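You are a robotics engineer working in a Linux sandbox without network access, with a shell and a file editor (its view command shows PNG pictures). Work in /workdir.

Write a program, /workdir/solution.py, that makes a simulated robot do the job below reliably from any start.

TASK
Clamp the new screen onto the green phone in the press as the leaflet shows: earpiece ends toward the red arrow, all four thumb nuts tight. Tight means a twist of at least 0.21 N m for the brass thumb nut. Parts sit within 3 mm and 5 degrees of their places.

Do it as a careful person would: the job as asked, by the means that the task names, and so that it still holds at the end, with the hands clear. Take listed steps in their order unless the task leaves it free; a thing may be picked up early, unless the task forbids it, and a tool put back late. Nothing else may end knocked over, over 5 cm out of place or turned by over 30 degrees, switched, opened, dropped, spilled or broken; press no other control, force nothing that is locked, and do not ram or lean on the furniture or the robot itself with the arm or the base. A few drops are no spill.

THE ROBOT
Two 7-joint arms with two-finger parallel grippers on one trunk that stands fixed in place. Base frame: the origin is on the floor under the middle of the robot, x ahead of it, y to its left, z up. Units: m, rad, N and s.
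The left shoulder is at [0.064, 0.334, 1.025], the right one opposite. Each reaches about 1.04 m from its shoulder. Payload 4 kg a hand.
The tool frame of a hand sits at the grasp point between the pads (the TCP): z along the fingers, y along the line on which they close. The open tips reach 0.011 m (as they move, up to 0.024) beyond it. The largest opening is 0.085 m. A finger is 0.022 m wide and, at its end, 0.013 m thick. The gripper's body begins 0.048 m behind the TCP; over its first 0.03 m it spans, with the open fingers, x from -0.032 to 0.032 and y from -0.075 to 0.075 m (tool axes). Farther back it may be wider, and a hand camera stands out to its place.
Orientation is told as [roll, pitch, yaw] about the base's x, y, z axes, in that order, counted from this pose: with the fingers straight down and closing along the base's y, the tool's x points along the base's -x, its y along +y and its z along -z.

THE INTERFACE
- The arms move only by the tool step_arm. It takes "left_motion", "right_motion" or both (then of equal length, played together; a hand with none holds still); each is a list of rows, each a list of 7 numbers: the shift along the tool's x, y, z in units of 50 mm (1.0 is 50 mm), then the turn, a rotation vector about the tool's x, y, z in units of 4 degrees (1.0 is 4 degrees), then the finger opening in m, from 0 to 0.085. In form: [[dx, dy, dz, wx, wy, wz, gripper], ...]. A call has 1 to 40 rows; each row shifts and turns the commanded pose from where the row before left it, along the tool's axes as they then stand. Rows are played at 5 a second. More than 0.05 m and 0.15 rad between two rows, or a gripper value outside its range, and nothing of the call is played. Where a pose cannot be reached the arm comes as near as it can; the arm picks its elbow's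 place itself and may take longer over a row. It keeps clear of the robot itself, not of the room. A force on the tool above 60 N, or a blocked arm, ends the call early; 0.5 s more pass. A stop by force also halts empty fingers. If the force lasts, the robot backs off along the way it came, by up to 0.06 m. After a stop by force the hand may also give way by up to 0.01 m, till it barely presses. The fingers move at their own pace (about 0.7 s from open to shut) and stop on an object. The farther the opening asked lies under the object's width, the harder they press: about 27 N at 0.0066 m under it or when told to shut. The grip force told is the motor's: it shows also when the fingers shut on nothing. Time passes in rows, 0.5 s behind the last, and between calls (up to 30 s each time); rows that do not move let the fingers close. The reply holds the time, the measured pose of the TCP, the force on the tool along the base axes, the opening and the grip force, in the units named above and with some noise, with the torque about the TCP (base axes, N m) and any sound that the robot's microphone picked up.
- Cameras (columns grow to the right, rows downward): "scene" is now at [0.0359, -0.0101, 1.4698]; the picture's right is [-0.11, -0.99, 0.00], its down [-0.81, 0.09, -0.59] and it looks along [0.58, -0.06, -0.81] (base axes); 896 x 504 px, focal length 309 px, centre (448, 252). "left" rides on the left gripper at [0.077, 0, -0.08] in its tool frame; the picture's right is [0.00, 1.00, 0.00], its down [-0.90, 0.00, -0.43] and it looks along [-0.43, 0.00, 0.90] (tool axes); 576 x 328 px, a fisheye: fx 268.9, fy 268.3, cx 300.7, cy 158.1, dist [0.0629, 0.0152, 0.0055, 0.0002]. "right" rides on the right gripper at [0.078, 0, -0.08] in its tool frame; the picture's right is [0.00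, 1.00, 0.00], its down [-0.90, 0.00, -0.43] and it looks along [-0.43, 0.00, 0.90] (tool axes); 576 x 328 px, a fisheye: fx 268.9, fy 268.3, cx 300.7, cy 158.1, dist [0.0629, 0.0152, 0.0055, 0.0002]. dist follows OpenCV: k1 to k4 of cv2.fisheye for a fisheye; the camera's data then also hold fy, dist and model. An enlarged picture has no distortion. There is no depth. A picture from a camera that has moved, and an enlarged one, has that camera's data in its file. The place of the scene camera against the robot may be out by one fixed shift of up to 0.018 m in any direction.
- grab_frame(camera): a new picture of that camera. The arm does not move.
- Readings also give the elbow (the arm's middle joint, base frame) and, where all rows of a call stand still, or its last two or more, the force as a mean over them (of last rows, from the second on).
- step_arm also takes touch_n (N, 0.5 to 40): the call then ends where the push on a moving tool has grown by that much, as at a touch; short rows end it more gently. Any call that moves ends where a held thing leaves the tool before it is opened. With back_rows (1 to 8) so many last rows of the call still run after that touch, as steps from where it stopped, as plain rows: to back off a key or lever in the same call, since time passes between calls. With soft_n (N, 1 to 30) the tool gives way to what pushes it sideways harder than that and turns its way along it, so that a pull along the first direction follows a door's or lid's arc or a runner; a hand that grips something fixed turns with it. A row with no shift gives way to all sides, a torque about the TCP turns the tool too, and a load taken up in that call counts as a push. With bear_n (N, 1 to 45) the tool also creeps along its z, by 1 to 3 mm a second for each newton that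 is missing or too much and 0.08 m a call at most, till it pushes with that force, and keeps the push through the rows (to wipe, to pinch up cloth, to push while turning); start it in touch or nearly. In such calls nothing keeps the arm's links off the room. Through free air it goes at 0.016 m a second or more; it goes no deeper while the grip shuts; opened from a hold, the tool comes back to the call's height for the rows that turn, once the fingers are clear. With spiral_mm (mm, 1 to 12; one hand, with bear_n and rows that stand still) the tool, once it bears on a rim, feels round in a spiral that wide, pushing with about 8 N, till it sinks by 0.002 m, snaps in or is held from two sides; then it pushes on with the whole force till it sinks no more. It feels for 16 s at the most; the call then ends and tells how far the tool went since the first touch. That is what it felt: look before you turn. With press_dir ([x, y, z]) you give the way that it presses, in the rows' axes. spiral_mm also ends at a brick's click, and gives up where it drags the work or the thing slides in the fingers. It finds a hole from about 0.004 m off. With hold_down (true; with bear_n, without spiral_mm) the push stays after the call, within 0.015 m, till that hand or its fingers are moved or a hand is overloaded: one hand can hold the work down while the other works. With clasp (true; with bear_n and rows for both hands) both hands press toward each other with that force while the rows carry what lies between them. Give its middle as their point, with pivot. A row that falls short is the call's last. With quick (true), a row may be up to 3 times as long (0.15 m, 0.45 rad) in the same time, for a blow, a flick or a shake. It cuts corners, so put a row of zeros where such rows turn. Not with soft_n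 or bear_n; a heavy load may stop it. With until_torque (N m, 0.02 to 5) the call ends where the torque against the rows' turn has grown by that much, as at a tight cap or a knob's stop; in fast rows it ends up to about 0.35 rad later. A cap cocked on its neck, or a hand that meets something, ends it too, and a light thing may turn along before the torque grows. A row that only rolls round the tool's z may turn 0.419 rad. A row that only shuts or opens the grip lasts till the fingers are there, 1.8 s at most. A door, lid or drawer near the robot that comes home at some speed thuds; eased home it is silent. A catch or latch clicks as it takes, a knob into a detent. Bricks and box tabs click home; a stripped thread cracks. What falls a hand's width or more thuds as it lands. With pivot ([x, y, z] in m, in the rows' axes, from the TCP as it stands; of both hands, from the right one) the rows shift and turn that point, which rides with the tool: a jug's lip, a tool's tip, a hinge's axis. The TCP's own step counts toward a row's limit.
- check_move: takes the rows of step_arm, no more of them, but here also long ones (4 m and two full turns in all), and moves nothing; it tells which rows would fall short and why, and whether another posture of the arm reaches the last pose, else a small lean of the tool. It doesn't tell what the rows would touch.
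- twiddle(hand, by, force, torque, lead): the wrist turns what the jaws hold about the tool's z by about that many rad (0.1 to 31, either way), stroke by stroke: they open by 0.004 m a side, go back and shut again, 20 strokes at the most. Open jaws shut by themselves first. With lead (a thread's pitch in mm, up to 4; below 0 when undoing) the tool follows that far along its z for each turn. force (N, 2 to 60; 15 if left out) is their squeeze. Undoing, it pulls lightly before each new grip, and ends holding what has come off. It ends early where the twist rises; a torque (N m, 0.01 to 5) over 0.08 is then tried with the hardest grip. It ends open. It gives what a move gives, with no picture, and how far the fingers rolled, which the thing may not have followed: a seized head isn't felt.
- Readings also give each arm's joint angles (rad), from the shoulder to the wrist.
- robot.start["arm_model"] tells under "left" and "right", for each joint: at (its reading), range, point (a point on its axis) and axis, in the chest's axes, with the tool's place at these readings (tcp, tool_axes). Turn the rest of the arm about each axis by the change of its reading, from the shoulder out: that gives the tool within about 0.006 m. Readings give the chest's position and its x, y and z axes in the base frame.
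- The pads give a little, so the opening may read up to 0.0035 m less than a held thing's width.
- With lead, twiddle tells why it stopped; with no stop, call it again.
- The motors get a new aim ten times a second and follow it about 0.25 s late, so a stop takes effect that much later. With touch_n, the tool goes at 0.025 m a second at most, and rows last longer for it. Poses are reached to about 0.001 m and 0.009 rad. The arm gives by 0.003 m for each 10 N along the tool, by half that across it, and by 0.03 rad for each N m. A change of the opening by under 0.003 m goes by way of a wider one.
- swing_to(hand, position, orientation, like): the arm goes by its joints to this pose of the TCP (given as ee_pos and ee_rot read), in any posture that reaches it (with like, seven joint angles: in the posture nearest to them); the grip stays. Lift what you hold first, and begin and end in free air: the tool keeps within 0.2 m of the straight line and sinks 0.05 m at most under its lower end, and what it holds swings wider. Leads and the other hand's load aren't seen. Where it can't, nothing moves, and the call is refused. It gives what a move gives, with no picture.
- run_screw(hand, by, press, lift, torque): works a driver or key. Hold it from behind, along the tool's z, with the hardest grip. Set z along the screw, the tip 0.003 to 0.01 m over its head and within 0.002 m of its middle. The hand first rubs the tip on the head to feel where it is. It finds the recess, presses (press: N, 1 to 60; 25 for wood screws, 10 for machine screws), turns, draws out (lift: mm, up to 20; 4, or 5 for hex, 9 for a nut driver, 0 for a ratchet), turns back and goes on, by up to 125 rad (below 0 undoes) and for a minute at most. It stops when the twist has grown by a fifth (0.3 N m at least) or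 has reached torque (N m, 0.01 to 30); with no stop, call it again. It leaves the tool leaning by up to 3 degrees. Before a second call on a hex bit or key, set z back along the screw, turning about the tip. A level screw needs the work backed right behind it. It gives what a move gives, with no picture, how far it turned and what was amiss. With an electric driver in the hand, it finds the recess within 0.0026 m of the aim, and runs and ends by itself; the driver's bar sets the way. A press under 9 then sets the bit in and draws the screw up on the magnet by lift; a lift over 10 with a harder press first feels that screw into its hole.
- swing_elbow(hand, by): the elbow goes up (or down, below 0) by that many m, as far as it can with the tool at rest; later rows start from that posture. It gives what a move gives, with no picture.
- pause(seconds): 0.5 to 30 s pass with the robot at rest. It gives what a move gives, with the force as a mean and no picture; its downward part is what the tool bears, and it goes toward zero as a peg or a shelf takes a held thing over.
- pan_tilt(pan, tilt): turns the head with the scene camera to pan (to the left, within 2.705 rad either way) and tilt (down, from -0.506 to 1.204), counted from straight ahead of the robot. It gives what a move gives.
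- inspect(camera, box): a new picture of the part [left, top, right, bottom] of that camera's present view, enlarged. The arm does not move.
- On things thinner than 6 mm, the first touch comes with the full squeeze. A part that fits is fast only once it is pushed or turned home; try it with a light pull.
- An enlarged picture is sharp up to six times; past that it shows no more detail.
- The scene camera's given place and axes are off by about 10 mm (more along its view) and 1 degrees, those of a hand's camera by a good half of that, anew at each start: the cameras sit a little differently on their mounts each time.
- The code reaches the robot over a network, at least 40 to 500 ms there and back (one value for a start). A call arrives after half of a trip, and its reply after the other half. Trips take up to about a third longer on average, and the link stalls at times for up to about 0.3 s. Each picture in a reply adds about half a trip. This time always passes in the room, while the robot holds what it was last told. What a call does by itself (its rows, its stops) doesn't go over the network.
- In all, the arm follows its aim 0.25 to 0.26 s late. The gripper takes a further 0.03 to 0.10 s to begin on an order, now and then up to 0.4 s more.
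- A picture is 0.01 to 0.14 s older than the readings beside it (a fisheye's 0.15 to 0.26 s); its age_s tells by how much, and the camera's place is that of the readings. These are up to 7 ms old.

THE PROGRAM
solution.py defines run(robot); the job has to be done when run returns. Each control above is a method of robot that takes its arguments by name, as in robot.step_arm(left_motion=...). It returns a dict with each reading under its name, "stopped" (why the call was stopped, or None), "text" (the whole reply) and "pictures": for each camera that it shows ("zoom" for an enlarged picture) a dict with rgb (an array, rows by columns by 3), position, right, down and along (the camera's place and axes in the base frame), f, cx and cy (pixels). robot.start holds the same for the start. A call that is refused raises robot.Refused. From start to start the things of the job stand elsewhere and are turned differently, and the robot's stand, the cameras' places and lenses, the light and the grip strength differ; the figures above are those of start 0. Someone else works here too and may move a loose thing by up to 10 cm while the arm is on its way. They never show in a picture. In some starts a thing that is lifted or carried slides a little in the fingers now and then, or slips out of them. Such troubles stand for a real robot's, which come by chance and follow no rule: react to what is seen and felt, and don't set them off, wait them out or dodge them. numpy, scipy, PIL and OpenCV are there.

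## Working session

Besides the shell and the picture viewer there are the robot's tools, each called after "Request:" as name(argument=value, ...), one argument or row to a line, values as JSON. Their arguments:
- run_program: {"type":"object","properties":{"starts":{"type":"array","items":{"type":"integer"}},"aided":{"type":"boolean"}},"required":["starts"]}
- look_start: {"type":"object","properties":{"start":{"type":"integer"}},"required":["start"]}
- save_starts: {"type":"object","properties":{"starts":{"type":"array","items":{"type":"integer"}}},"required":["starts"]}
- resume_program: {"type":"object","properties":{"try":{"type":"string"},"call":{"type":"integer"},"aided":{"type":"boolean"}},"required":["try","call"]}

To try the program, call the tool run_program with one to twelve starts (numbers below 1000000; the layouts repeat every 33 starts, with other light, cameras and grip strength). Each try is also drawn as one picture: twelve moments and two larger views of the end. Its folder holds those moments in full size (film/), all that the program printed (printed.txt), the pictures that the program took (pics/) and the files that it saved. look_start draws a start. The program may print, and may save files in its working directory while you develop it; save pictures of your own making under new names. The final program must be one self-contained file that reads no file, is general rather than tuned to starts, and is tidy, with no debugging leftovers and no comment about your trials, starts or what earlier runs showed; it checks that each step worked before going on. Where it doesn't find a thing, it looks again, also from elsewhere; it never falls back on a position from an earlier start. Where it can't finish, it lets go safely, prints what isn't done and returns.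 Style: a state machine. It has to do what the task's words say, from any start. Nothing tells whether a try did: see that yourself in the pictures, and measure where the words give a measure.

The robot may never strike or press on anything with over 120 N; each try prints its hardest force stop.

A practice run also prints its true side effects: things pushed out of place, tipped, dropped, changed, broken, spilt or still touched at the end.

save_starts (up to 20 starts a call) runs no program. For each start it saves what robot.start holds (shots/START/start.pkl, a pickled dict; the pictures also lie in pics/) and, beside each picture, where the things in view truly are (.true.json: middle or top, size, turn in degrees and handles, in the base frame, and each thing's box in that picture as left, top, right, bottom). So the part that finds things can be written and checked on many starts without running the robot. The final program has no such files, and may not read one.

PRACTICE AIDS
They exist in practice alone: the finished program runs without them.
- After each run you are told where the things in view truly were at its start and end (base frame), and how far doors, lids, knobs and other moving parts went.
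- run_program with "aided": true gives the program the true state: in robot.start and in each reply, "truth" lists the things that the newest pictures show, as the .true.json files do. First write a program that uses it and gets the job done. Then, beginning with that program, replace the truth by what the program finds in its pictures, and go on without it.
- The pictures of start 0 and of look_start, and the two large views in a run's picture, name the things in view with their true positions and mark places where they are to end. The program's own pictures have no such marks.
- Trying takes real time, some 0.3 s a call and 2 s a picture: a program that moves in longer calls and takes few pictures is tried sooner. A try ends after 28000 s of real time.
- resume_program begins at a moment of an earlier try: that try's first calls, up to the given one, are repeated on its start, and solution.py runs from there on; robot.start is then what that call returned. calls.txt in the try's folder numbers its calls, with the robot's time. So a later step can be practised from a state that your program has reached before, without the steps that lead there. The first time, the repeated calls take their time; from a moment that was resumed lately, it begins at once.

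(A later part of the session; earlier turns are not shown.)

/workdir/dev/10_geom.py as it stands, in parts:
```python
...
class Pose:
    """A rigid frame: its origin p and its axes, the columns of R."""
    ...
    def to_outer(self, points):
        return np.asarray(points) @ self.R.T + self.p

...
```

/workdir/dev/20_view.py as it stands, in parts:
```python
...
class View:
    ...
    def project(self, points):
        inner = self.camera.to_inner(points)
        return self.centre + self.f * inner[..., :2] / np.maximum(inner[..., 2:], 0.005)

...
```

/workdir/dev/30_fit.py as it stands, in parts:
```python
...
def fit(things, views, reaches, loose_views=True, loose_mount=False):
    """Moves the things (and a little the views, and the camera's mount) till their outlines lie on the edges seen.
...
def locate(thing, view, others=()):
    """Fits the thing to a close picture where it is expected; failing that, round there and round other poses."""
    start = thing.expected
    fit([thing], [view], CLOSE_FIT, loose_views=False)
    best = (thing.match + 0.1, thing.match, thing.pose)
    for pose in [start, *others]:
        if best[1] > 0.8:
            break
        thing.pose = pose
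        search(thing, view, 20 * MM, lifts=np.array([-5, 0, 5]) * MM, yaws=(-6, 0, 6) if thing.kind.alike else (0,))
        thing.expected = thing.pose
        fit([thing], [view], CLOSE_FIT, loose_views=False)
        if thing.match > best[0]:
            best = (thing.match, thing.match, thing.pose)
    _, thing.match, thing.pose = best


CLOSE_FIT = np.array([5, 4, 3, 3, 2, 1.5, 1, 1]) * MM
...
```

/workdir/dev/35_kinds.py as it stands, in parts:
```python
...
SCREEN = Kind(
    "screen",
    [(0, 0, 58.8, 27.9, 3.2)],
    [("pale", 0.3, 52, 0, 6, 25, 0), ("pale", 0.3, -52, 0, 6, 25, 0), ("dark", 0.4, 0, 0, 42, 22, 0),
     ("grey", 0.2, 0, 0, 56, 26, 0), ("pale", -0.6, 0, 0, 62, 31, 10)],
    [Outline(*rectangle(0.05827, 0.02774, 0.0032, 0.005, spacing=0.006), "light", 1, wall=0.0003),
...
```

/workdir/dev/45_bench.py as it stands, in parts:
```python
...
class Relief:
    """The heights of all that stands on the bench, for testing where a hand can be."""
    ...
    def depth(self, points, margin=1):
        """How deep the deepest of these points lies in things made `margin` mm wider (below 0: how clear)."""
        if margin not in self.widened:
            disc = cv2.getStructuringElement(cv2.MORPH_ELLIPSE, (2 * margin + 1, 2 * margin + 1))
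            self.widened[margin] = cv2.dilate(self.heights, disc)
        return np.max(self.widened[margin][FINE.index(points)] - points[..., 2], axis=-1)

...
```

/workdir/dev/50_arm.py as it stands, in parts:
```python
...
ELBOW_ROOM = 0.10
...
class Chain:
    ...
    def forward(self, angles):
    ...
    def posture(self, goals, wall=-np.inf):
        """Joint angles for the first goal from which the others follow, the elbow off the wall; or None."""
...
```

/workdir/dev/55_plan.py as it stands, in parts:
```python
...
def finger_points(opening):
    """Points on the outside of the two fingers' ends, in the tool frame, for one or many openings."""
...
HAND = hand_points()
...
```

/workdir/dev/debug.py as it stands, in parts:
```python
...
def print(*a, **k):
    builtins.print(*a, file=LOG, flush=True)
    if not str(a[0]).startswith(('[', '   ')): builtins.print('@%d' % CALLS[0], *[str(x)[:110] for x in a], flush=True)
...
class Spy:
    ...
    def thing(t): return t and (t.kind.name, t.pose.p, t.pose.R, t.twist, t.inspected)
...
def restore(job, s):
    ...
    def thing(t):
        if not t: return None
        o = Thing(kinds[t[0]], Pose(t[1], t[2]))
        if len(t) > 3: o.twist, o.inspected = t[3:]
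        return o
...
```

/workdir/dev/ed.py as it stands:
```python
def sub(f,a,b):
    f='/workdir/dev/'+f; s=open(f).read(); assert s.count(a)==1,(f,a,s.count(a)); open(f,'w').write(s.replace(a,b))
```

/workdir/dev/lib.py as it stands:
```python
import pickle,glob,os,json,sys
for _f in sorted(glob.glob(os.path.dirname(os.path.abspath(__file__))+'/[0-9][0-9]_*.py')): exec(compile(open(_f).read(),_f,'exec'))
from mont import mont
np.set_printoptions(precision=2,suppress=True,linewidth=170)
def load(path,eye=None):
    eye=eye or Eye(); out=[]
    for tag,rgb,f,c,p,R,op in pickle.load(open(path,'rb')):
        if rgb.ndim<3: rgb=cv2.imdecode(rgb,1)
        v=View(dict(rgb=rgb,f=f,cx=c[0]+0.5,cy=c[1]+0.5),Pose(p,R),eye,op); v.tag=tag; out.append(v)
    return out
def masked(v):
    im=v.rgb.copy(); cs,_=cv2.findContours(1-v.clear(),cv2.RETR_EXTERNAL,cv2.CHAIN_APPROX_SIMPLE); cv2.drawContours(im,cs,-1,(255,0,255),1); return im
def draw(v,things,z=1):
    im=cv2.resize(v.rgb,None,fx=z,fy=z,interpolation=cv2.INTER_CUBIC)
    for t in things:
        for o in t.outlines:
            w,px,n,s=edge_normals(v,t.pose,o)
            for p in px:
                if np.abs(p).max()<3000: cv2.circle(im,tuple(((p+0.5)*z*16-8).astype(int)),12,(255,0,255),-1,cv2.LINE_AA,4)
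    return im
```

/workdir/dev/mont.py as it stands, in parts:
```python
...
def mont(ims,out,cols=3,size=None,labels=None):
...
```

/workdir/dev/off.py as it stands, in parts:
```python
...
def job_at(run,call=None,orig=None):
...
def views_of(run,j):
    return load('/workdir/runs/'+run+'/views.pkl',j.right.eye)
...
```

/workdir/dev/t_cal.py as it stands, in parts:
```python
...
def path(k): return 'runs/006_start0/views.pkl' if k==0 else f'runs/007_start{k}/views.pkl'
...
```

View /tmp/o.png

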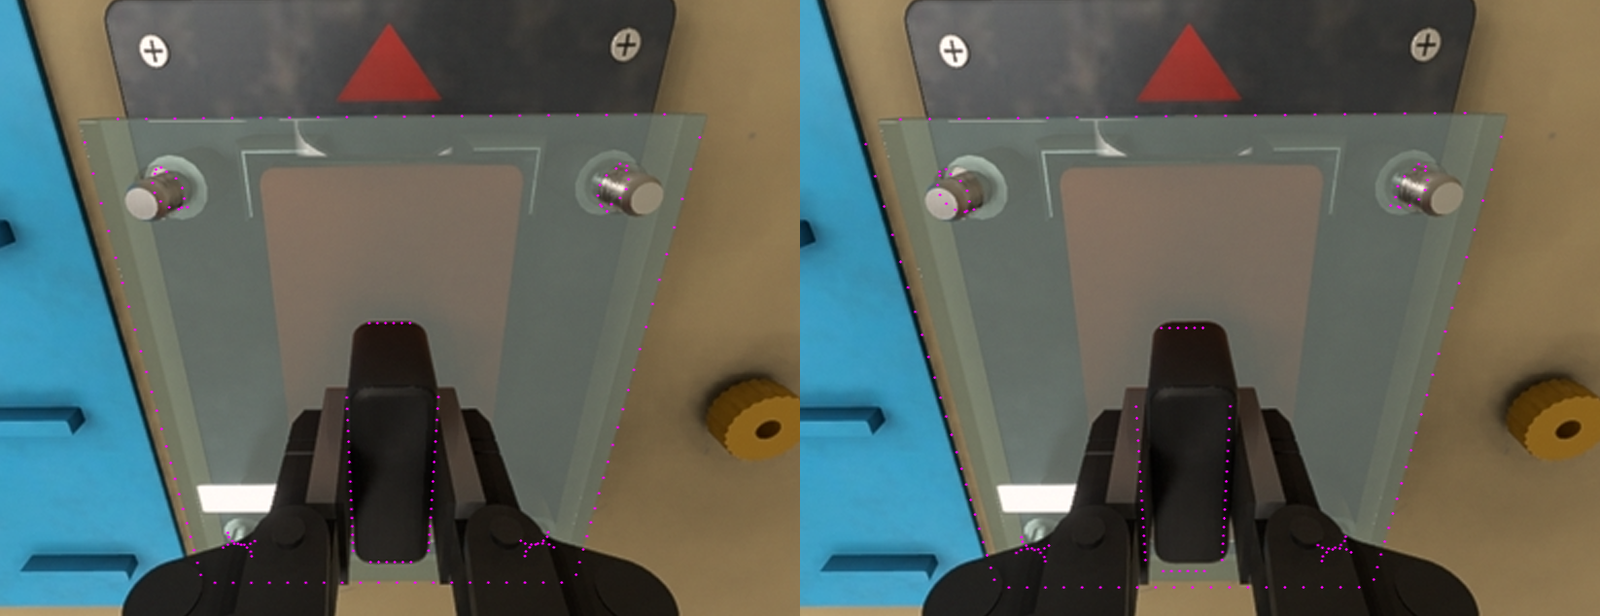

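```bash
cd /workdir/dev; python3 - <<'EOF'
from ed import sub
sub('30_fit.py','''    start = thing.expected
    fit([thing], [view], CLOSE_FIT, loose_views=False)
    best = (thing.match + 0.1, thing.match, thing.pose)
    for pose in [start, *others]:
        if best[1] > 0.8:
            break
''','''    start, fits = thing.expected, []
    for reaches in (CLOSE_FIT[4:], CLOSE_FIT):
        thing.pose = start
        fit([thing], [view], reaches, loose_views=False)
        fits.append((thing.match + 0.1, thing.match, thing.pose))
    best = max(fits, key=lambda trial: trial[0])
    for pose in [start, *others]:
        if best[1] > 0.8:
            break
''')
EOF
cat >> off.py <<'EOF'
def noway(run,call):
    snap,q,p,R,then=pickle.load(open('/workdir/runs/%s/noway%d.pkl'%(run,call),'rb'))
    j=job_at(run); restore(j,snap); j.arm.reply=dict(j.arm.reply); j.arm.reply[j.arm.name+'_joint angles']=q
    return j,Pose(p,R),[Pose(*t) for t in then]
EOF
cat > /tmp/a.py <<'EOF'
import sys; sys.path.insert(0,'/workdir/dev')
import off
from off import *
for c in (65,67,68):
    j,goal,then=noway('022_start11',c); a=j.arm; b=j.bench
    print(c,a.name,a.aim.p,a.aim.yaw,'->',goal.p,goal.yaw,'wall',b.wall,a.joints,a.chain.posture([goal],b.wall),a.chain.posture([goal]))
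    q=a.chain.posture([goal],b.wall)
    if q is not None:
        r=Relief(b); out=[]
        for s in np.linspace(0,1,13):
            t,jo,_=a.chain.forward(a.joints+s*(q-a.joints)); out.append((r.depth(t.to_outer(np.vstack([HAND,finger_points(a.opening)])),10),b.wall+ELBOW_ROOM-0.03-jo[3,1]))
        print(np.array(out).T*1e3)
EOF
python3 /tmp/a.py; ./L 022_start6 58 112; ./L 022_start11 58 66
```

```text
65 right [ 0.53 -0.16  0.83] -0.19621091585590472 -> [0.51 0.19 1.08] -7.016709298534876e-15 wall -0.49000000000000665 [ 0.31  0.78  0.02  1.44 -0.07  1.07 -0.27] None None
67 right [ 0.53 -0.16  0.83] -0.19621091585590472 -> [0.51 0.19 1.08] -7.016709298534876e-15 wall -0.49000000000000665 [ 0.31  0.77  0.02  1.44 -0.07  1.08 -0.27] None None
68 right [ 0.53 -0.16  0.83] -0.19621091585590472 -> [0.51 0.19 1.08] -7.016709298534876e-15 wall -0.49000000000000665 [ 0.31  0.77  0.02  1.44 -0.07  1.08 -0.27] None None
[58 182s] sight_load m1.00/0.93 off [-0.52 0.43 -0.15 0.15 -0.14 0.05] slip [0.19 0.19 0.98 -0.08 0.36 -0.2]
[61] check off [-0.48 0.45 0.01 0.17 0.04 -0.01] m1.00 [579.24 -214.77 761.29] tilt 0.2 | true [579. -214. 761.] tilt 0 yaw -90.0
[61 187s] choose screen SLIDE r c0.0 y90 p-12 r0.0 x0 z5.2 o25 goal [725.52 -73.46 744.97]
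[64 220s] approach m0.98 [732.97 -122.88 746.63] tilt 9.7 | true [733. -122. 747.] tilt 10 yaw -172.0 SLIDE r c0.0 y90 p-12 r0.0 x0 z5.2 o25 goal [725.52 -73.46 744.97]
[68 235s] slide 
[69] check off [148.85 122.55 -18.22 -6.22 7.43 -81.91] m0.43 [728.34 -92.21 747.14] tilt 8.9 | true [730. -113. 747.] tilt 10 yaw -172.0
check: the screen is not where it should be
[76 255s] survey ['screen', 'pad', 'plate', 'nut', 'nut', 'nut', 'nut']
[76 255s] choose screen SLIDE r c0.0 y90 p-12 r0.0 x0 z5.2 o25 goal [723.48 -63.99 744.66]
[79 296s] approach m1.00 [729.92 -113.05 746.63] tilt 10.1 | true [730. -113. 747.] tilt 10 yaw -172.0 SLIDE r c0.0 y90 p-12 r0.0 x0 z5.2 o25 goal [723.48 -63.99 744.66]
[83 311s] slide 
[84] check off [146.85 131.97 -19.1 -6.62 7.39 -82.46] m0.44 [726.35 -82.78 746.26] tilt 9.1 | true [728. -103. 748.] tilt 11 yaw -172.0
check: the screen is not where it should be
[91 331s] survey ['screen', 'pad', 'plate', 'nut', 'nut', 'nut', 'nut']
[91 331s] choose screen SLIDE r c0.0 y90 p-12 r0.0 x0 z5.2 o25 goal [723.7 -73.19 745.94]
[94 367s] approach m1.00 [727.58 -103.18 747.79] tilt 10.6 | true [728. -103. 748.] tilt 11 yaw -172.0 SLIDE r c0.0 y90 p-12 r0.0 x0 z5.2 o25 goal [723.7 -73.19 745.94]
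[98 381s] slide 
[99] check off [153.78 121.67 -28.13 -6.09 6.11 -82.08] m0.57 [733.24 -93.07 737.23] tilt 7.9 | true [727. -96. 748.] tilt 13 yaw -173.0
[99 381s] choose screen NONE
choose: no way to take the screen
[106 407s] survey ['screen', 'pad', 'plate', 'nut', 'nut', 'nut', 'nut']
[106 407s] choose screen SLIDE r c0.0 y90 p-12 r0.0 x0 z5.2 o25 goal [724.35 -81.12 746.75]
[109 438s] approach m1.00 [727.16 -95.61 748.3] tilt 13.5 | true [727. -96. 748.] tilt 13 yaw -173.0 SLIDE r c0.0 y90 p-12 r0.0 x0 z5.2 o25 goal [724.35 -81.12 746.75]
[59 190s] sight_load m0.98/0.92 off [0.18 -0.48 12.76 0.06 -0.06 0.16] slip [1.24 0.3 5.26 0.02 2.78 -0.15]
[61 192s] sight_load m0.99/0.90 off [-0.17 0.37 -0.26 -0.07 -0.1 0.15] slip [1.26 0.26 5.33 0.15 2.77 -0.16]
[64] check off [-0.2 0.41 -0.12 0.08 -0.06 0.11] m1.00 [530.02 -164.45 761.47] tilt 0.1 | true [530. -164. 761.] tilt 0 yaw -90.0
[64 197s] choose screen NONE
choose: no way to take the screen
[65 215s] survey ['pad', 'screen', 'plate', 'nut', 'nut', 'nut', 'nut']
survey: no clear way
```

```bash
cd /workdir/dev; ./L 022_start0 62 92 200; ./L 022_start18 72 112 200; ./L 022_start10 96 136 200; cat > /tmp/a.py <<'EOF'
import sys; sys.path.insert(0,'/workdir/dev')
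from off import *
ims=[];labs=[]
for run,n in (('022_start0',1),('022_start6',1),('022_start18',2),('022_start10',1)):
    j=job_at(run); V=[v for v in views_of(run,j) if 'screen' in v.tag and v.opening>0.02]
    for v in V[:n]: ims.append(v.rgb); labs.append(run[4:]+' '+v.tag)
j=job_at('022_start11'); v=views_of('022_start11',j)[2]; s=[t for t in j.bench.loose if t.kind is SCREEN][0]; c=v.project(s.pose.p).astype(int); ims.append(v.rgb[c[1]-120:c[1]+120,c[0]-120:c[0]+120]); labs.append('11')
print(s.pose.p,s.pose.R)
mont(ims,'/tmp/o.png',3,520,labs)
EOF
python3 /tmp/a.py
```

```text
[63] check off [0.66 -0.21 -0. -0.03 0.03 -0.26] m0.98 [580.47 -165.02 762.02] tilt 0.0 | true [581. -165. 761.] tilt 0 yaw -90.0
[63 169s] choose screen r c5.0 y180 p0 r-3.0 x0 z0.8 o63 goal [580.47 -165.02 764.52]
[66 184s] approach m1.00 [696.53 -161.42 748.51] tilt 14.2 | true [696. -161. 748.] tilt 14 yaw -180.0 r c3.8 y180 p0 r-3.0 x0 z0.3 o63 goal [580.47 -165.02 764.52]
 STOP step_arm stopped in row 1 (right hand): the held thing left the tool; the commanded pose is now the measured one
[69 190s] take width 46.4 force 0
take: the screen is not between the fingers
[78 205s] survey ['screen', 'pad', 'plate', 'nut', 'nut', 'nut', 'nut']
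[78 205s] choose screen SLIDE r c0.0 y-45 p0 r0.0 x0 z2.9 o25 goal [703.42 -241.07 740.63]
[81 221s] approach m0.99 [704.3 -161.68 742.23] tilt 0.3 | true [704. -161. 741.] tilt 0 yaw -180.0 SLIDE r c0.0 y-45 p0 r0.0 x0 z2.9 o25 goal [703.42 -241.07 740.63]
[85 238s] slide 
[86] check off [122.71 -67.08 -23.07 -0.08 -0.24 -90.74] m0.99 [703.18 -232.09 743.05] tilt 0.2 | true [703. -232. 741.] tilt 0 yaw 179.0
[86 238s] choose screen r c0.4 y180 p0 r0.0 x16 z-0.5 o63 goal [580.47 -165.02 764.52]
[89 249s] approach m1.00 [702.65 -232.71 742.05] tilt 0.2 | true [703. -232. 741.] tilt 0 yaw 179.0 r c0.4 y180 p0 r0.0 x16 z-0.5 o63 goal [580.47 -165.02 764.52]
[73] check off [0.06 -0.64 -0.09 0.21 0.02 0.06] m1.00 [629.97 -265.59 760.78] tilt 0.2 | true [630. -266. 761.] tilt 0 yaw -90.0
[73 219s] choose screen r c10.6 y170 p18 r5.0 x8 z1.6 o68 goal [629.97 -265.57 763.37]
[76 248s] approach m1.00 [747.05 -198.1 749.66] tilt 13.4 | true [748. -199. 751.] tilt 14 yaw 2.0 r c10.5 y170 p18 r5.0 x8 z1.6 o68 goal [629.97 -265.57 763.37]
[79 256s] take width 46.8 force 0
take: the screen is not between the fingers
[88 277s] survey ['screen', 'pad', 'plate', 'nut', 'nut', 'nut', 'nut']
[88 277s] choose screen r c10.5 y170 p18 r5.0 x8 z1.6 o68 goal [629.97 -265.57 763.37]
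[91 312s] approach m1.00 [751.88 -197.39 749.25] tilt 13.5 | true [752. -198. 750.] tilt 14 yaw -4.0 r c9.9 y180 p25 r5.0 x-8 z3.5 o63 goal [629.97 -265.57 763.37]
 STOP step_arm stopped in row 1 (right hand): the held thing left the tool; the commanded pose is now the measured one
[94 321s] take width 46.7 force 0
take: the screen is not between the fingers
[103 342s] survey ['screen', 'pad', 'plate', 'nut', 'nut', 'nut', 'nut']
[103 342s] choose screen r c0.6 y180 p0 r1.5 x16 z-1.2 o63 goal [629.97 -265.57 763.37]
[106 358s] approach m1.00 [759.21 -196.89 747.63] tilt 6.4 | true [759. -197. 748.] tilt 6 yaw -6.0 r c0.6 y180 p0 r1.5 x16 z-1.2 o63 goal [629.97 -265.57 763.37]
[111 370s] sight_load m0.97/0.91 off [129.83 68.38 49.35 4.56 -6.36 84.21] slip [0.5 -0.29 1.01 0.68 0.88 0.03]
[111 370s] take width 55.5 force 39
[98 279s] approach m1.00 [730.39 -133.42 747.89] tilt 6.0 | true [730. -133. 747.] tilt 6 yaw -132.0 r c0.8 y180 p6 r-1.5 x-8 z-0.1 o63 goal [580.12 -164.68 764.43]
 STOP step_arm stopped in row 12 (right hand): the held thing left the tool; the commanded pose is now the measured one
[102 290s] take width 46.9 force 0
take: the screen did not come up
[111 303s] survey ['screen', 'pad', 'plate', 'nut', 'nut', 'nut', 'nut']
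[111 303s] choose screen r c0.8 y180 p6 r-1.5 x0 z-0.1 o63 goal [580.12 -164.68 764.43]
[114 319s] approach m1.00 [720.81 -128.67 748.09] tilt 6.8 | true [721. -128. 748.] tilt 7 yaw -138.0 r c0.8 y180 p6 r-1.5 x0 z-0.1 o63 goal [580.12 -164.68 764.43]
 STOP step_arm stopped in row 14 (right hand): the held thing left the tool; the commanded pose is now the measured one
[118 330s] take width 46.3 force 0
take: the screen did not come up
[126 342s] survey ['screen', 'pad', 'plate', 'nut', 'nut', 'nut', 'nut']
[126 342s] choose screen r c0.2 y180 p0 r0.0 x-8 z-0.1 o63 goal [580.12 -164.68 764.43]
[129 356s] approach m1.00 [728.03 -116.77 742.96] tilt 1.7 | true [728. -117. 743.] tilt 2 yaw -137.0 r c0.0 y180 p0 r0.0 x0 z-0.5 o63 goal [580.12 -164.68 764.43]
[134 368s] sight_load m0.97/0.94 off [147.33 48.81 48.13 2.16 0.45 -45.98] slip [0.4 0.14 0.04 -0.43 0.01 -0.37]
[134 368s] take width 55.7 force 37
[136 372s] sight_load m0.97/0.96 off [-0.09 0.13 44.25 0.25 -0.18 0.12] slip [0.43 0.2 0.02 -0.56 0.18 -0.36]
[ 0.56 -0.06  0.75] [[ 1.   -0.01  0.  ]
 [ 0.01  0.95 -0.32]
 [ 0.    0.32  0.95]]
```

View /tmp/o.png

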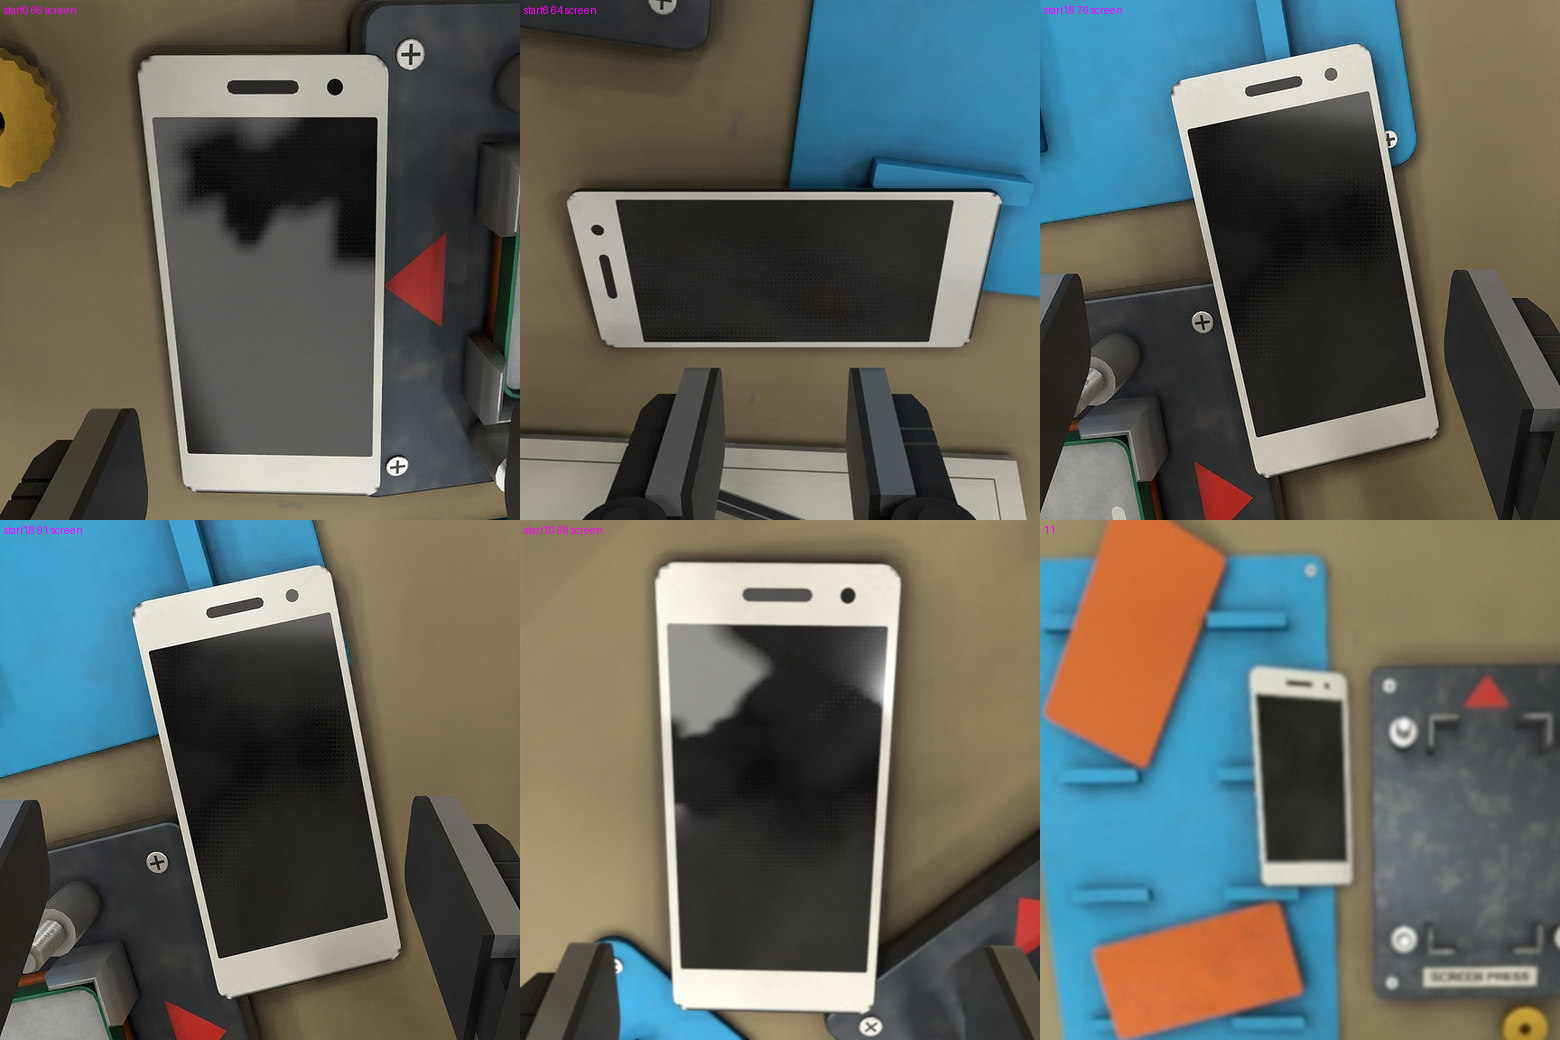

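```bash
cd /workdir/dev; ./L 022_start0 103 160 200 | grep -v "^take\|survey"; ./L 022_start18 122 200 200| grep -v "^take\|survey"; ./L 022_start8 107 130 200| grep -v "^take\|survey"
```

```text
[105] check off [0.44 0.06 -0.12 -0.09 0.2 0.26] m1.00 [580.92 -164.96 766.] tilt 0.2 | true [581. -165. 765.] tilt 0 yaw -90.0
[105 275s] choose pad l c3.9 y180 p6 r-1.5 x-8 z3.5 o66 goal [579.81 -164.82 767.72]
[115 319s] learn_left_eye mount [-2.09 0.17 -3.78 0.26 0.12 -0.26] [0.85 0.84 0.84]
[118 331s] approach m1.00 [700.5 96.72 750.56] tilt 16.0 | true [701. 96. 750.] tilt 16 yaw 95.0 l c2.9 y180 p6 r-1.5 x-8 z2.8 o66 goal [579.81 -164.82 767.72]
[121 337s] take width 49.9 force 14
[131 356s] choose pad l c2.2 y180 p6 r0.0 x0 z3.2 o66 goal [579.81 -164.82 767.72]
[135 369s] approach m1.00 [701.88 101.74 750.23] tilt 14.3 | true [702. 101. 749.] tilt 14 yaw 94.0 l c2.1 y180 p6 r0.0 x0 z3.1 o66 goal [579.81 -164.82 767.72]
[138 375s] take width 50.7 force 2
[148 394s] choose pad l c1.8 y180 p6 r0.0 x0 z2.7 o66 goal [579.81 -164.82 767.72]
[152 407s] approach m1.00 [702.47 98.61 750.27] tilt 15.2 | true [703. 98. 750.] tilt 15 yaw 93.0 l c2.7 y180 p6 r-1.5 x-8 z2.6 o66 goal [579.81 -164.82 767.72]
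[157 417s] sight_load m1.00/0.85 off [122.01 263.21 49.23 -14.99 -0.33 2.75] slip [0.22 0.15 0.27 -0.35 -0.06 0.11]
[157 417s] take width 58.9 force 22
[159 420s] sight_load m1.00/0.96 off [-0.44 0.2 40.16 0.11 -0.09 0.07] slip [0.19 0.14 0.17 -0.39 -0.18 0.13]
[122] check off [0.12 0.07 -0.15 0.02 0.08 0.21] m1.00 [630.09 -265.5 764.82] tilt 0.1 | true [630. -265. 765.] tilt 0 yaw -90.0
[122 390s] choose pad r c6.5 y170 p32 r3.0 x23 z6.2 o71 goal [629.91 -264.93 766.57]
[125 419s] approach m1.00 [791. -33.72 743.84] tilt 4.4 | true [791. -34. 745.] tilt 5 yaw 179.0 r c6.3 y170 p32 r3.0 x23 z6.0 o71 goal [629.91 -264.93 766.57]
[128 426s] take width 62.2 force 39
[137 447s] choose pad r c6.8 y170 p32 r3.0 x23 z5.3 o71 goal [629.91 -264.93 766.57]
[140 483s] approach m1.00 [789.85 -33.53 743.74] tilt 4.9 | true [789. -34. 745.] tilt 5 yaw 179.0 r c8.1 y170 p32 r3.0 x23 z6.4 o71 goal [629.91 -264.93 766.57]
[145 495s] sight_load m1.00/0.95 off [158.24 231.23 42.81 3.07 3.79 90.84] slip [-1.25 -1.65 1.98 0.48 -0.31 -1.71]
[145 495s] take width 61.6 force 39
 STOP swing_to stopped (right hand): the held thing left the tool; the commanded pose is now the measured one
carry: stopped on the way: stopped (right hand): the held thing left the tool; the commanded pose is now the measured one
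[155 515s] choose pad l c9.1 y10 p32 r-1.5 x1 z6.1 o71 goal [560.67 -130.93 750.49]
[163 540s] learn_left_eye mount [5.15 -1.59 -2.9 -0.22 0.62 -0.57] [0.9 0.89]
[166 556s] approach m1.00 [790.29 2.65 744.49] tilt 5.5 | true [790. 2. 745.] tilt 5 yaw -175.0 l c5.5 y10 p32 r-1.5 x1 z6.0 o71 goal [560.67 -130.93 750.49]
[171 568s] sight_load m1.00/0.95 off [228.69 132.33 60.67 -4.29 3.61 -85.2] slip [0.82 -1.47 0.43 0.44 -0.16 0.39]
[171 568s] take width 61.4 force 38
carry: stopped on the way: None
[185 598s] choose pad l c9.2 y10 p32 r-1.5 x1 z6.1 o71 goal [560.67 -130.93 750.49]
[189 616s] approach m1.00 [789.79 1.7 745.35] tilt 5.5 | true [790. 2. 745.] tilt 5 yaw -175.0 l c5.5 y10 p32 r-1.5 x9 z6.0 o71 goal [560.67 -130.93 750.49]
[194 628s] sight_load m1.00/0.95 off [226.9 132.07 61.38 -4.54 3.77 -85.18] slip [0.03 -1.43 0.97 0.13 -0.25 0.25]
[194 628s] take width 61.2 force 35
[198 642s] sight_load m1.00/0.95 off [-0.08 0.58 56.6 0.13 -0.03 0.32] slip [0.13 -1.39 1.04 0.21 -0.01 0.18]
[200 648s] sight_load m1.00/0.95 off [-0.81 -1.24 0.06 0.22 -0.02 -0.24] slip [0.12 -1.44 0.74 0.31 0. 0.14]
[107 284s] learn_left_eye mount [4.76 -3.61 3.79 -0.01 0.15 0.64] [0.83 0.84 0.83]
[110 298s] approach m1.00 [687.48 105.11 750.81] tilt 14.9 | true [687. 106. 750.] tilt 15 yaw -115.0 l c1.7 y0 p6 r0.0 x0 z2.6 o66 goal [579.9 -164.92 767.42]
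 STOP step_arm stopped in row 3 (left hand): the held thing left the tool; the commanded pose is now the measured one
[114 306s] take width 49.4 force 0
[124 325s] choose pad l c1.4 y0 p6 r0.0 x0 z2.1 o66 goal [579.9 -164.92 767.42]
[128 338s] approach m1.00 [685.98 101.22 751.34] tilt 15.8 | true [686. 102. 751.] tilt 16 yaw -112.0 l c1.8 y0 p6 r0.0 x0 z2.8 o66 goal [579.9 -164.92 767.42]
```

```bash
cd /workdir/dev; ls; wc -l [0-9]*.py; cat build.sh; cat 10_geom.py 20_view.py
```

```text
10_geom.py
20_view.py
30_fit.py
35_kinds.py
40_survey.py
45_bench.py
50_arm.py
55_plan.py
70_job.py
L
_resume.py
_stop.py
build.sh
cal12.pkl
cal8.pkl
debug.py
ed.py
lib.py
m_dims.py
m_map.py
m_parts.py
m_parts2.py
m_press.py
m_press2.py
m_rack.py
m_tab.py
mont.py
off.py
resume.py
t_cal.py
t_cal2.py
t_collect.py
t_detect.py
t_nut.py
t_plan.py
t_plate.py
t_survey.py
x_bear.py
x_nut.py
x_scr.py
x_tol.py
   81 10_geom.py
  109 20_view.py
  174 30_fit.py
  141 35_kinds.py
  137 40_survey.py
  127 45_bench.py
  191 50_arm.py
  207 55_plan.py
  437 70_job.py
 1604 total
#!/bin/sh
cd /workdir/dev; cat [0-9][0-9]_*.py $@ > ../solution.py; cd ..; python3 -m py_compile solution.py && wc -l solution.py
"""Loads the screen press in the leaflet's order (pad, phone, screen, pad, plate) and tightens its four nuts.

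Things are found by fitting their known outlines to enlarged pictures from the hand cameras.
The work itself is the state machine `Job` at the end of the file.
"""
import re

import cv2
import numpy as np
from scipy.optimize import least_squares
from scipy.spatial.transform import Rotation

MM = 0.001
UP = np.array([0.0, 0.0, 1.0])
DOWNWARD = np.diag([-1.0, 1.0, -1.0])


# ---------------------------------------------------------------- geometry

def unit(v):
    return v / np.linalg.norm(v, axis=-1, keepdims=True)


def turn(axis, degrees):
    return Rotation.from_euler(axis, degrees, degrees=True).as_matrix()


def spin(vector):
    return Rotation.from_rotvec(vector).as_matrix()


def spin_between(a, b):
    """The rotation vector (base axes) that takes the axes a to the axes b."""
    return Rotation.from_matrix(b @ a.T).as_rotvec()


def degrees_between(a, b):
    return float(np.degrees(np.arccos(np.clip(unit(a) @ unit(b), -1, 1))))


def wrap(degrees):
    return (degrees + 180.0) % 360.0 - 180.0


class Pose:
    """A rigid frame: its origin p and its axes, the columns of R."""

    def __init__(self, p=(0, 0, 0), R=None):
        self.p = np.array(p, float)
        self.R = np.eye(3) if R is None else np.array(R, float)

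    def __matmul__(self, other):
        return Pose(self.p + self.R @ other.p, self.R @ other.R)

    def inverse(self):
        return Pose(-self.R.T @ self.p, self.R.T)

    def to_outer(self, points):
        return np.asarray(points) @ self.R.T + self.p

    def to_inner(self, points):
        return (np.asarray(points) - self.p) @ self.R

    def shifted(self, by):
        return Pose(self.p + by, self.R)

    def nudged(self, step):
        """Shifted by step[:3] and turned about its own origin by step[3:] (outer axes)."""
        return Pose(self.p + step[:3], spin(step[3:]) @ self.R)

    def step_to(self, other):
        return np.r_[other.p - self.p, spin_between(self.R, other.R)]

    @property
    def yaw(self):
        return float(np.degrees(np.arctan2(self.R[1, 0], self.R[0, 0])))

    @property
    def tilt(self):
        return float(np.degrees(np.arccos(min(1.0, abs(self.R[2, 2])))))


# ---------------------------------------------------------------- pictures

LENS_R = Rotation.from_euler("xyz", [-25.5, 0, 90], degrees=True).as_matrix()
LENS = Pose([0.0775, 0.0, -0.080], LENS_R)      # a hand camera in its tool frame, as told
BENCH_COLOUR = np.array([150.0, 136.0, 98.0])   # pictures are balanced to this bench colour
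PLATE_TINT = np.array([114.0, 135.0, 135.0])    # whatever is seen through the plate comes nearer to this


def untinted(colours):
    gap = np.log((colours + 4) / PLATE_TINT)
    return 100 * np.linalg.norm(gap - 0.55 * gap.mean(axis=2, keepdims=True), axis=2)


CHANNELS = {
    "light": lambda colours: colours.mean(axis=2),
    "red": lambda colours: colours @ (1.0, -1.0, 0.0),
    "blue": lambda colours: colours @ (-1.0, 0.0, 1.0),
    "warm": lambda colours: colours @ (0.7, 0.3, -1.0),
    "untinted": untinted,
}
FAINTEST_EDGE = {"light": 3.0, "red": 3.0, "blue": 3.0, "warm": 1.5, "untinted": 1.5}


def tip_reach(opening):
    """How far the finger tips stand out beyond the TCP at this opening."""
    return 0.011 + np.sqrt(0.0575 ** 2 - (opening / 2 - 0.0057) ** 2) - 0.04405


def corners(x, y, z):
    return np.array([[a, b, c] for a in x for b in y for c in z], float)


class Eye:
    """What is learnt about one hand camera: its true mount and its colour gains."""

    def __init__(self):
        self.mount = LENS
        self.gain = np.ones(3)
        self.known = False


class View:
    """An enlarged (pinhole) picture and the tool pose from which it was taken."""

    def __init__(self, picture, tool, eye, opening):
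        self.rgb = picture["rgb"]
        self.f = float(picture["f"])
        self.centre = np.array([picture["cx"], picture["cy"]], float) - 0.5
        self.tool, self.eye, self.opening = tool, eye, opening
        self.slack = np.zeros(6)
        self._channels = {}

    @property
    def camera(self):
        return self.tool.nudged(self.slack) @ self.eye.mount

    def project(self, points):
        inner = self.camera.to_inner(points)
        return self.centre + self.f * inner[..., :2] / np.maximum(inner[..., 2:], 0.005)

    def colours(self):
        return self.rgb.astype(np.float32) * self.eye.gain.astype(np.float32)

    def channel(self, name):
        if name not in self._channels:
            plain = CHANNELS[name](self.colours()).astype(np.float32)
            self._channels[name] = cv2.GaussianBlur(plain, (0, 0), 0.9)
        return self._channels[name]

    def slopes(self, name, border):
        """The channel's gradient, with strong edges counting no more than clear ones, in a blank border."""
        if (name, border) not in self._channels:
            smooth = cv2.GaussianBlur(self.channel(name), (0, 0), 1.5)
            slopes = np.dstack([cv2.Sobel(smooth, cv2.CV_32F, 1, 0), cv2.Sobel(smooth, cv2.CV_32F, 0, 1)]) / 8
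            slopes *= self.clear()[..., None] / (np.linalg.norm(slopes, axis=2, keepdims=True) + FAINTEST_EDGE[name])
            self._channels[name, border] = np.pad(slopes, ((border, border), (border, border), (0, 0)))
        return self._channels[name, border]

    def on_level(self, pixel, z):
        camera = self.camera
        ray = camera.R @ np.r_[(pixel - self.centre) / self.f, 1.0]
        return camera.p + ray * (z - camera.p[2]) / ray[2]

    def clear(self, covers=()):
        """1 where the picture is hidden neither by the gripper nor by these sets of points."""
        half, tip = self.opening / 2, tip_reach(self.opening)
        blocks = [corners((-0.04, 0.04), (-0.06, 0.06), (-0.075, -0.044))]
        for side in (-1, 1):
            blocks.append(corners((-0.0125, 0.0125), (side * (half - 0.0015), side * (half + 0.016)),
                                  (tip - 0.04, tip + 0.0015)))
            blocks.append(corners((-0.021, 0.021), (side * (half - 0.004), side * (half + 0.038)),
                                  (-0.07, tip - 0.037)))
        mask, tool = np.ones(self.rgb.shape[:2], np.uint8), self.tool.nudged(self.slack)
        for block in [*map(tool.to_outer, blocks), *covers]:
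            outline = np.clip(self.project(block), -5000, 5000)
            cv2.fillConvexPoly(mask, cv2.convexHull(outline.astype(np.int32)), 0)
        return mask

    def shows(self, points):
        pixels = self.project(points).astype(np.float32).reshape(1, -1, 2)
        return cv2.remap(self.clear(), pixels, None, cv2.INTER_NEAREST)[0] > 0

    def from_above(self, grid):
        """The colours seen at a grid of points, and where they are seen at all."""
        pixels = self.project(grid).astype(np.float32)
        return (cv2.remap(self.colours(), pixels, None, cv2.INTER_LINEAR),
                cv2.remap(self.clear(), pixels, None, cv2.INTER_NEAREST) > 0)
```

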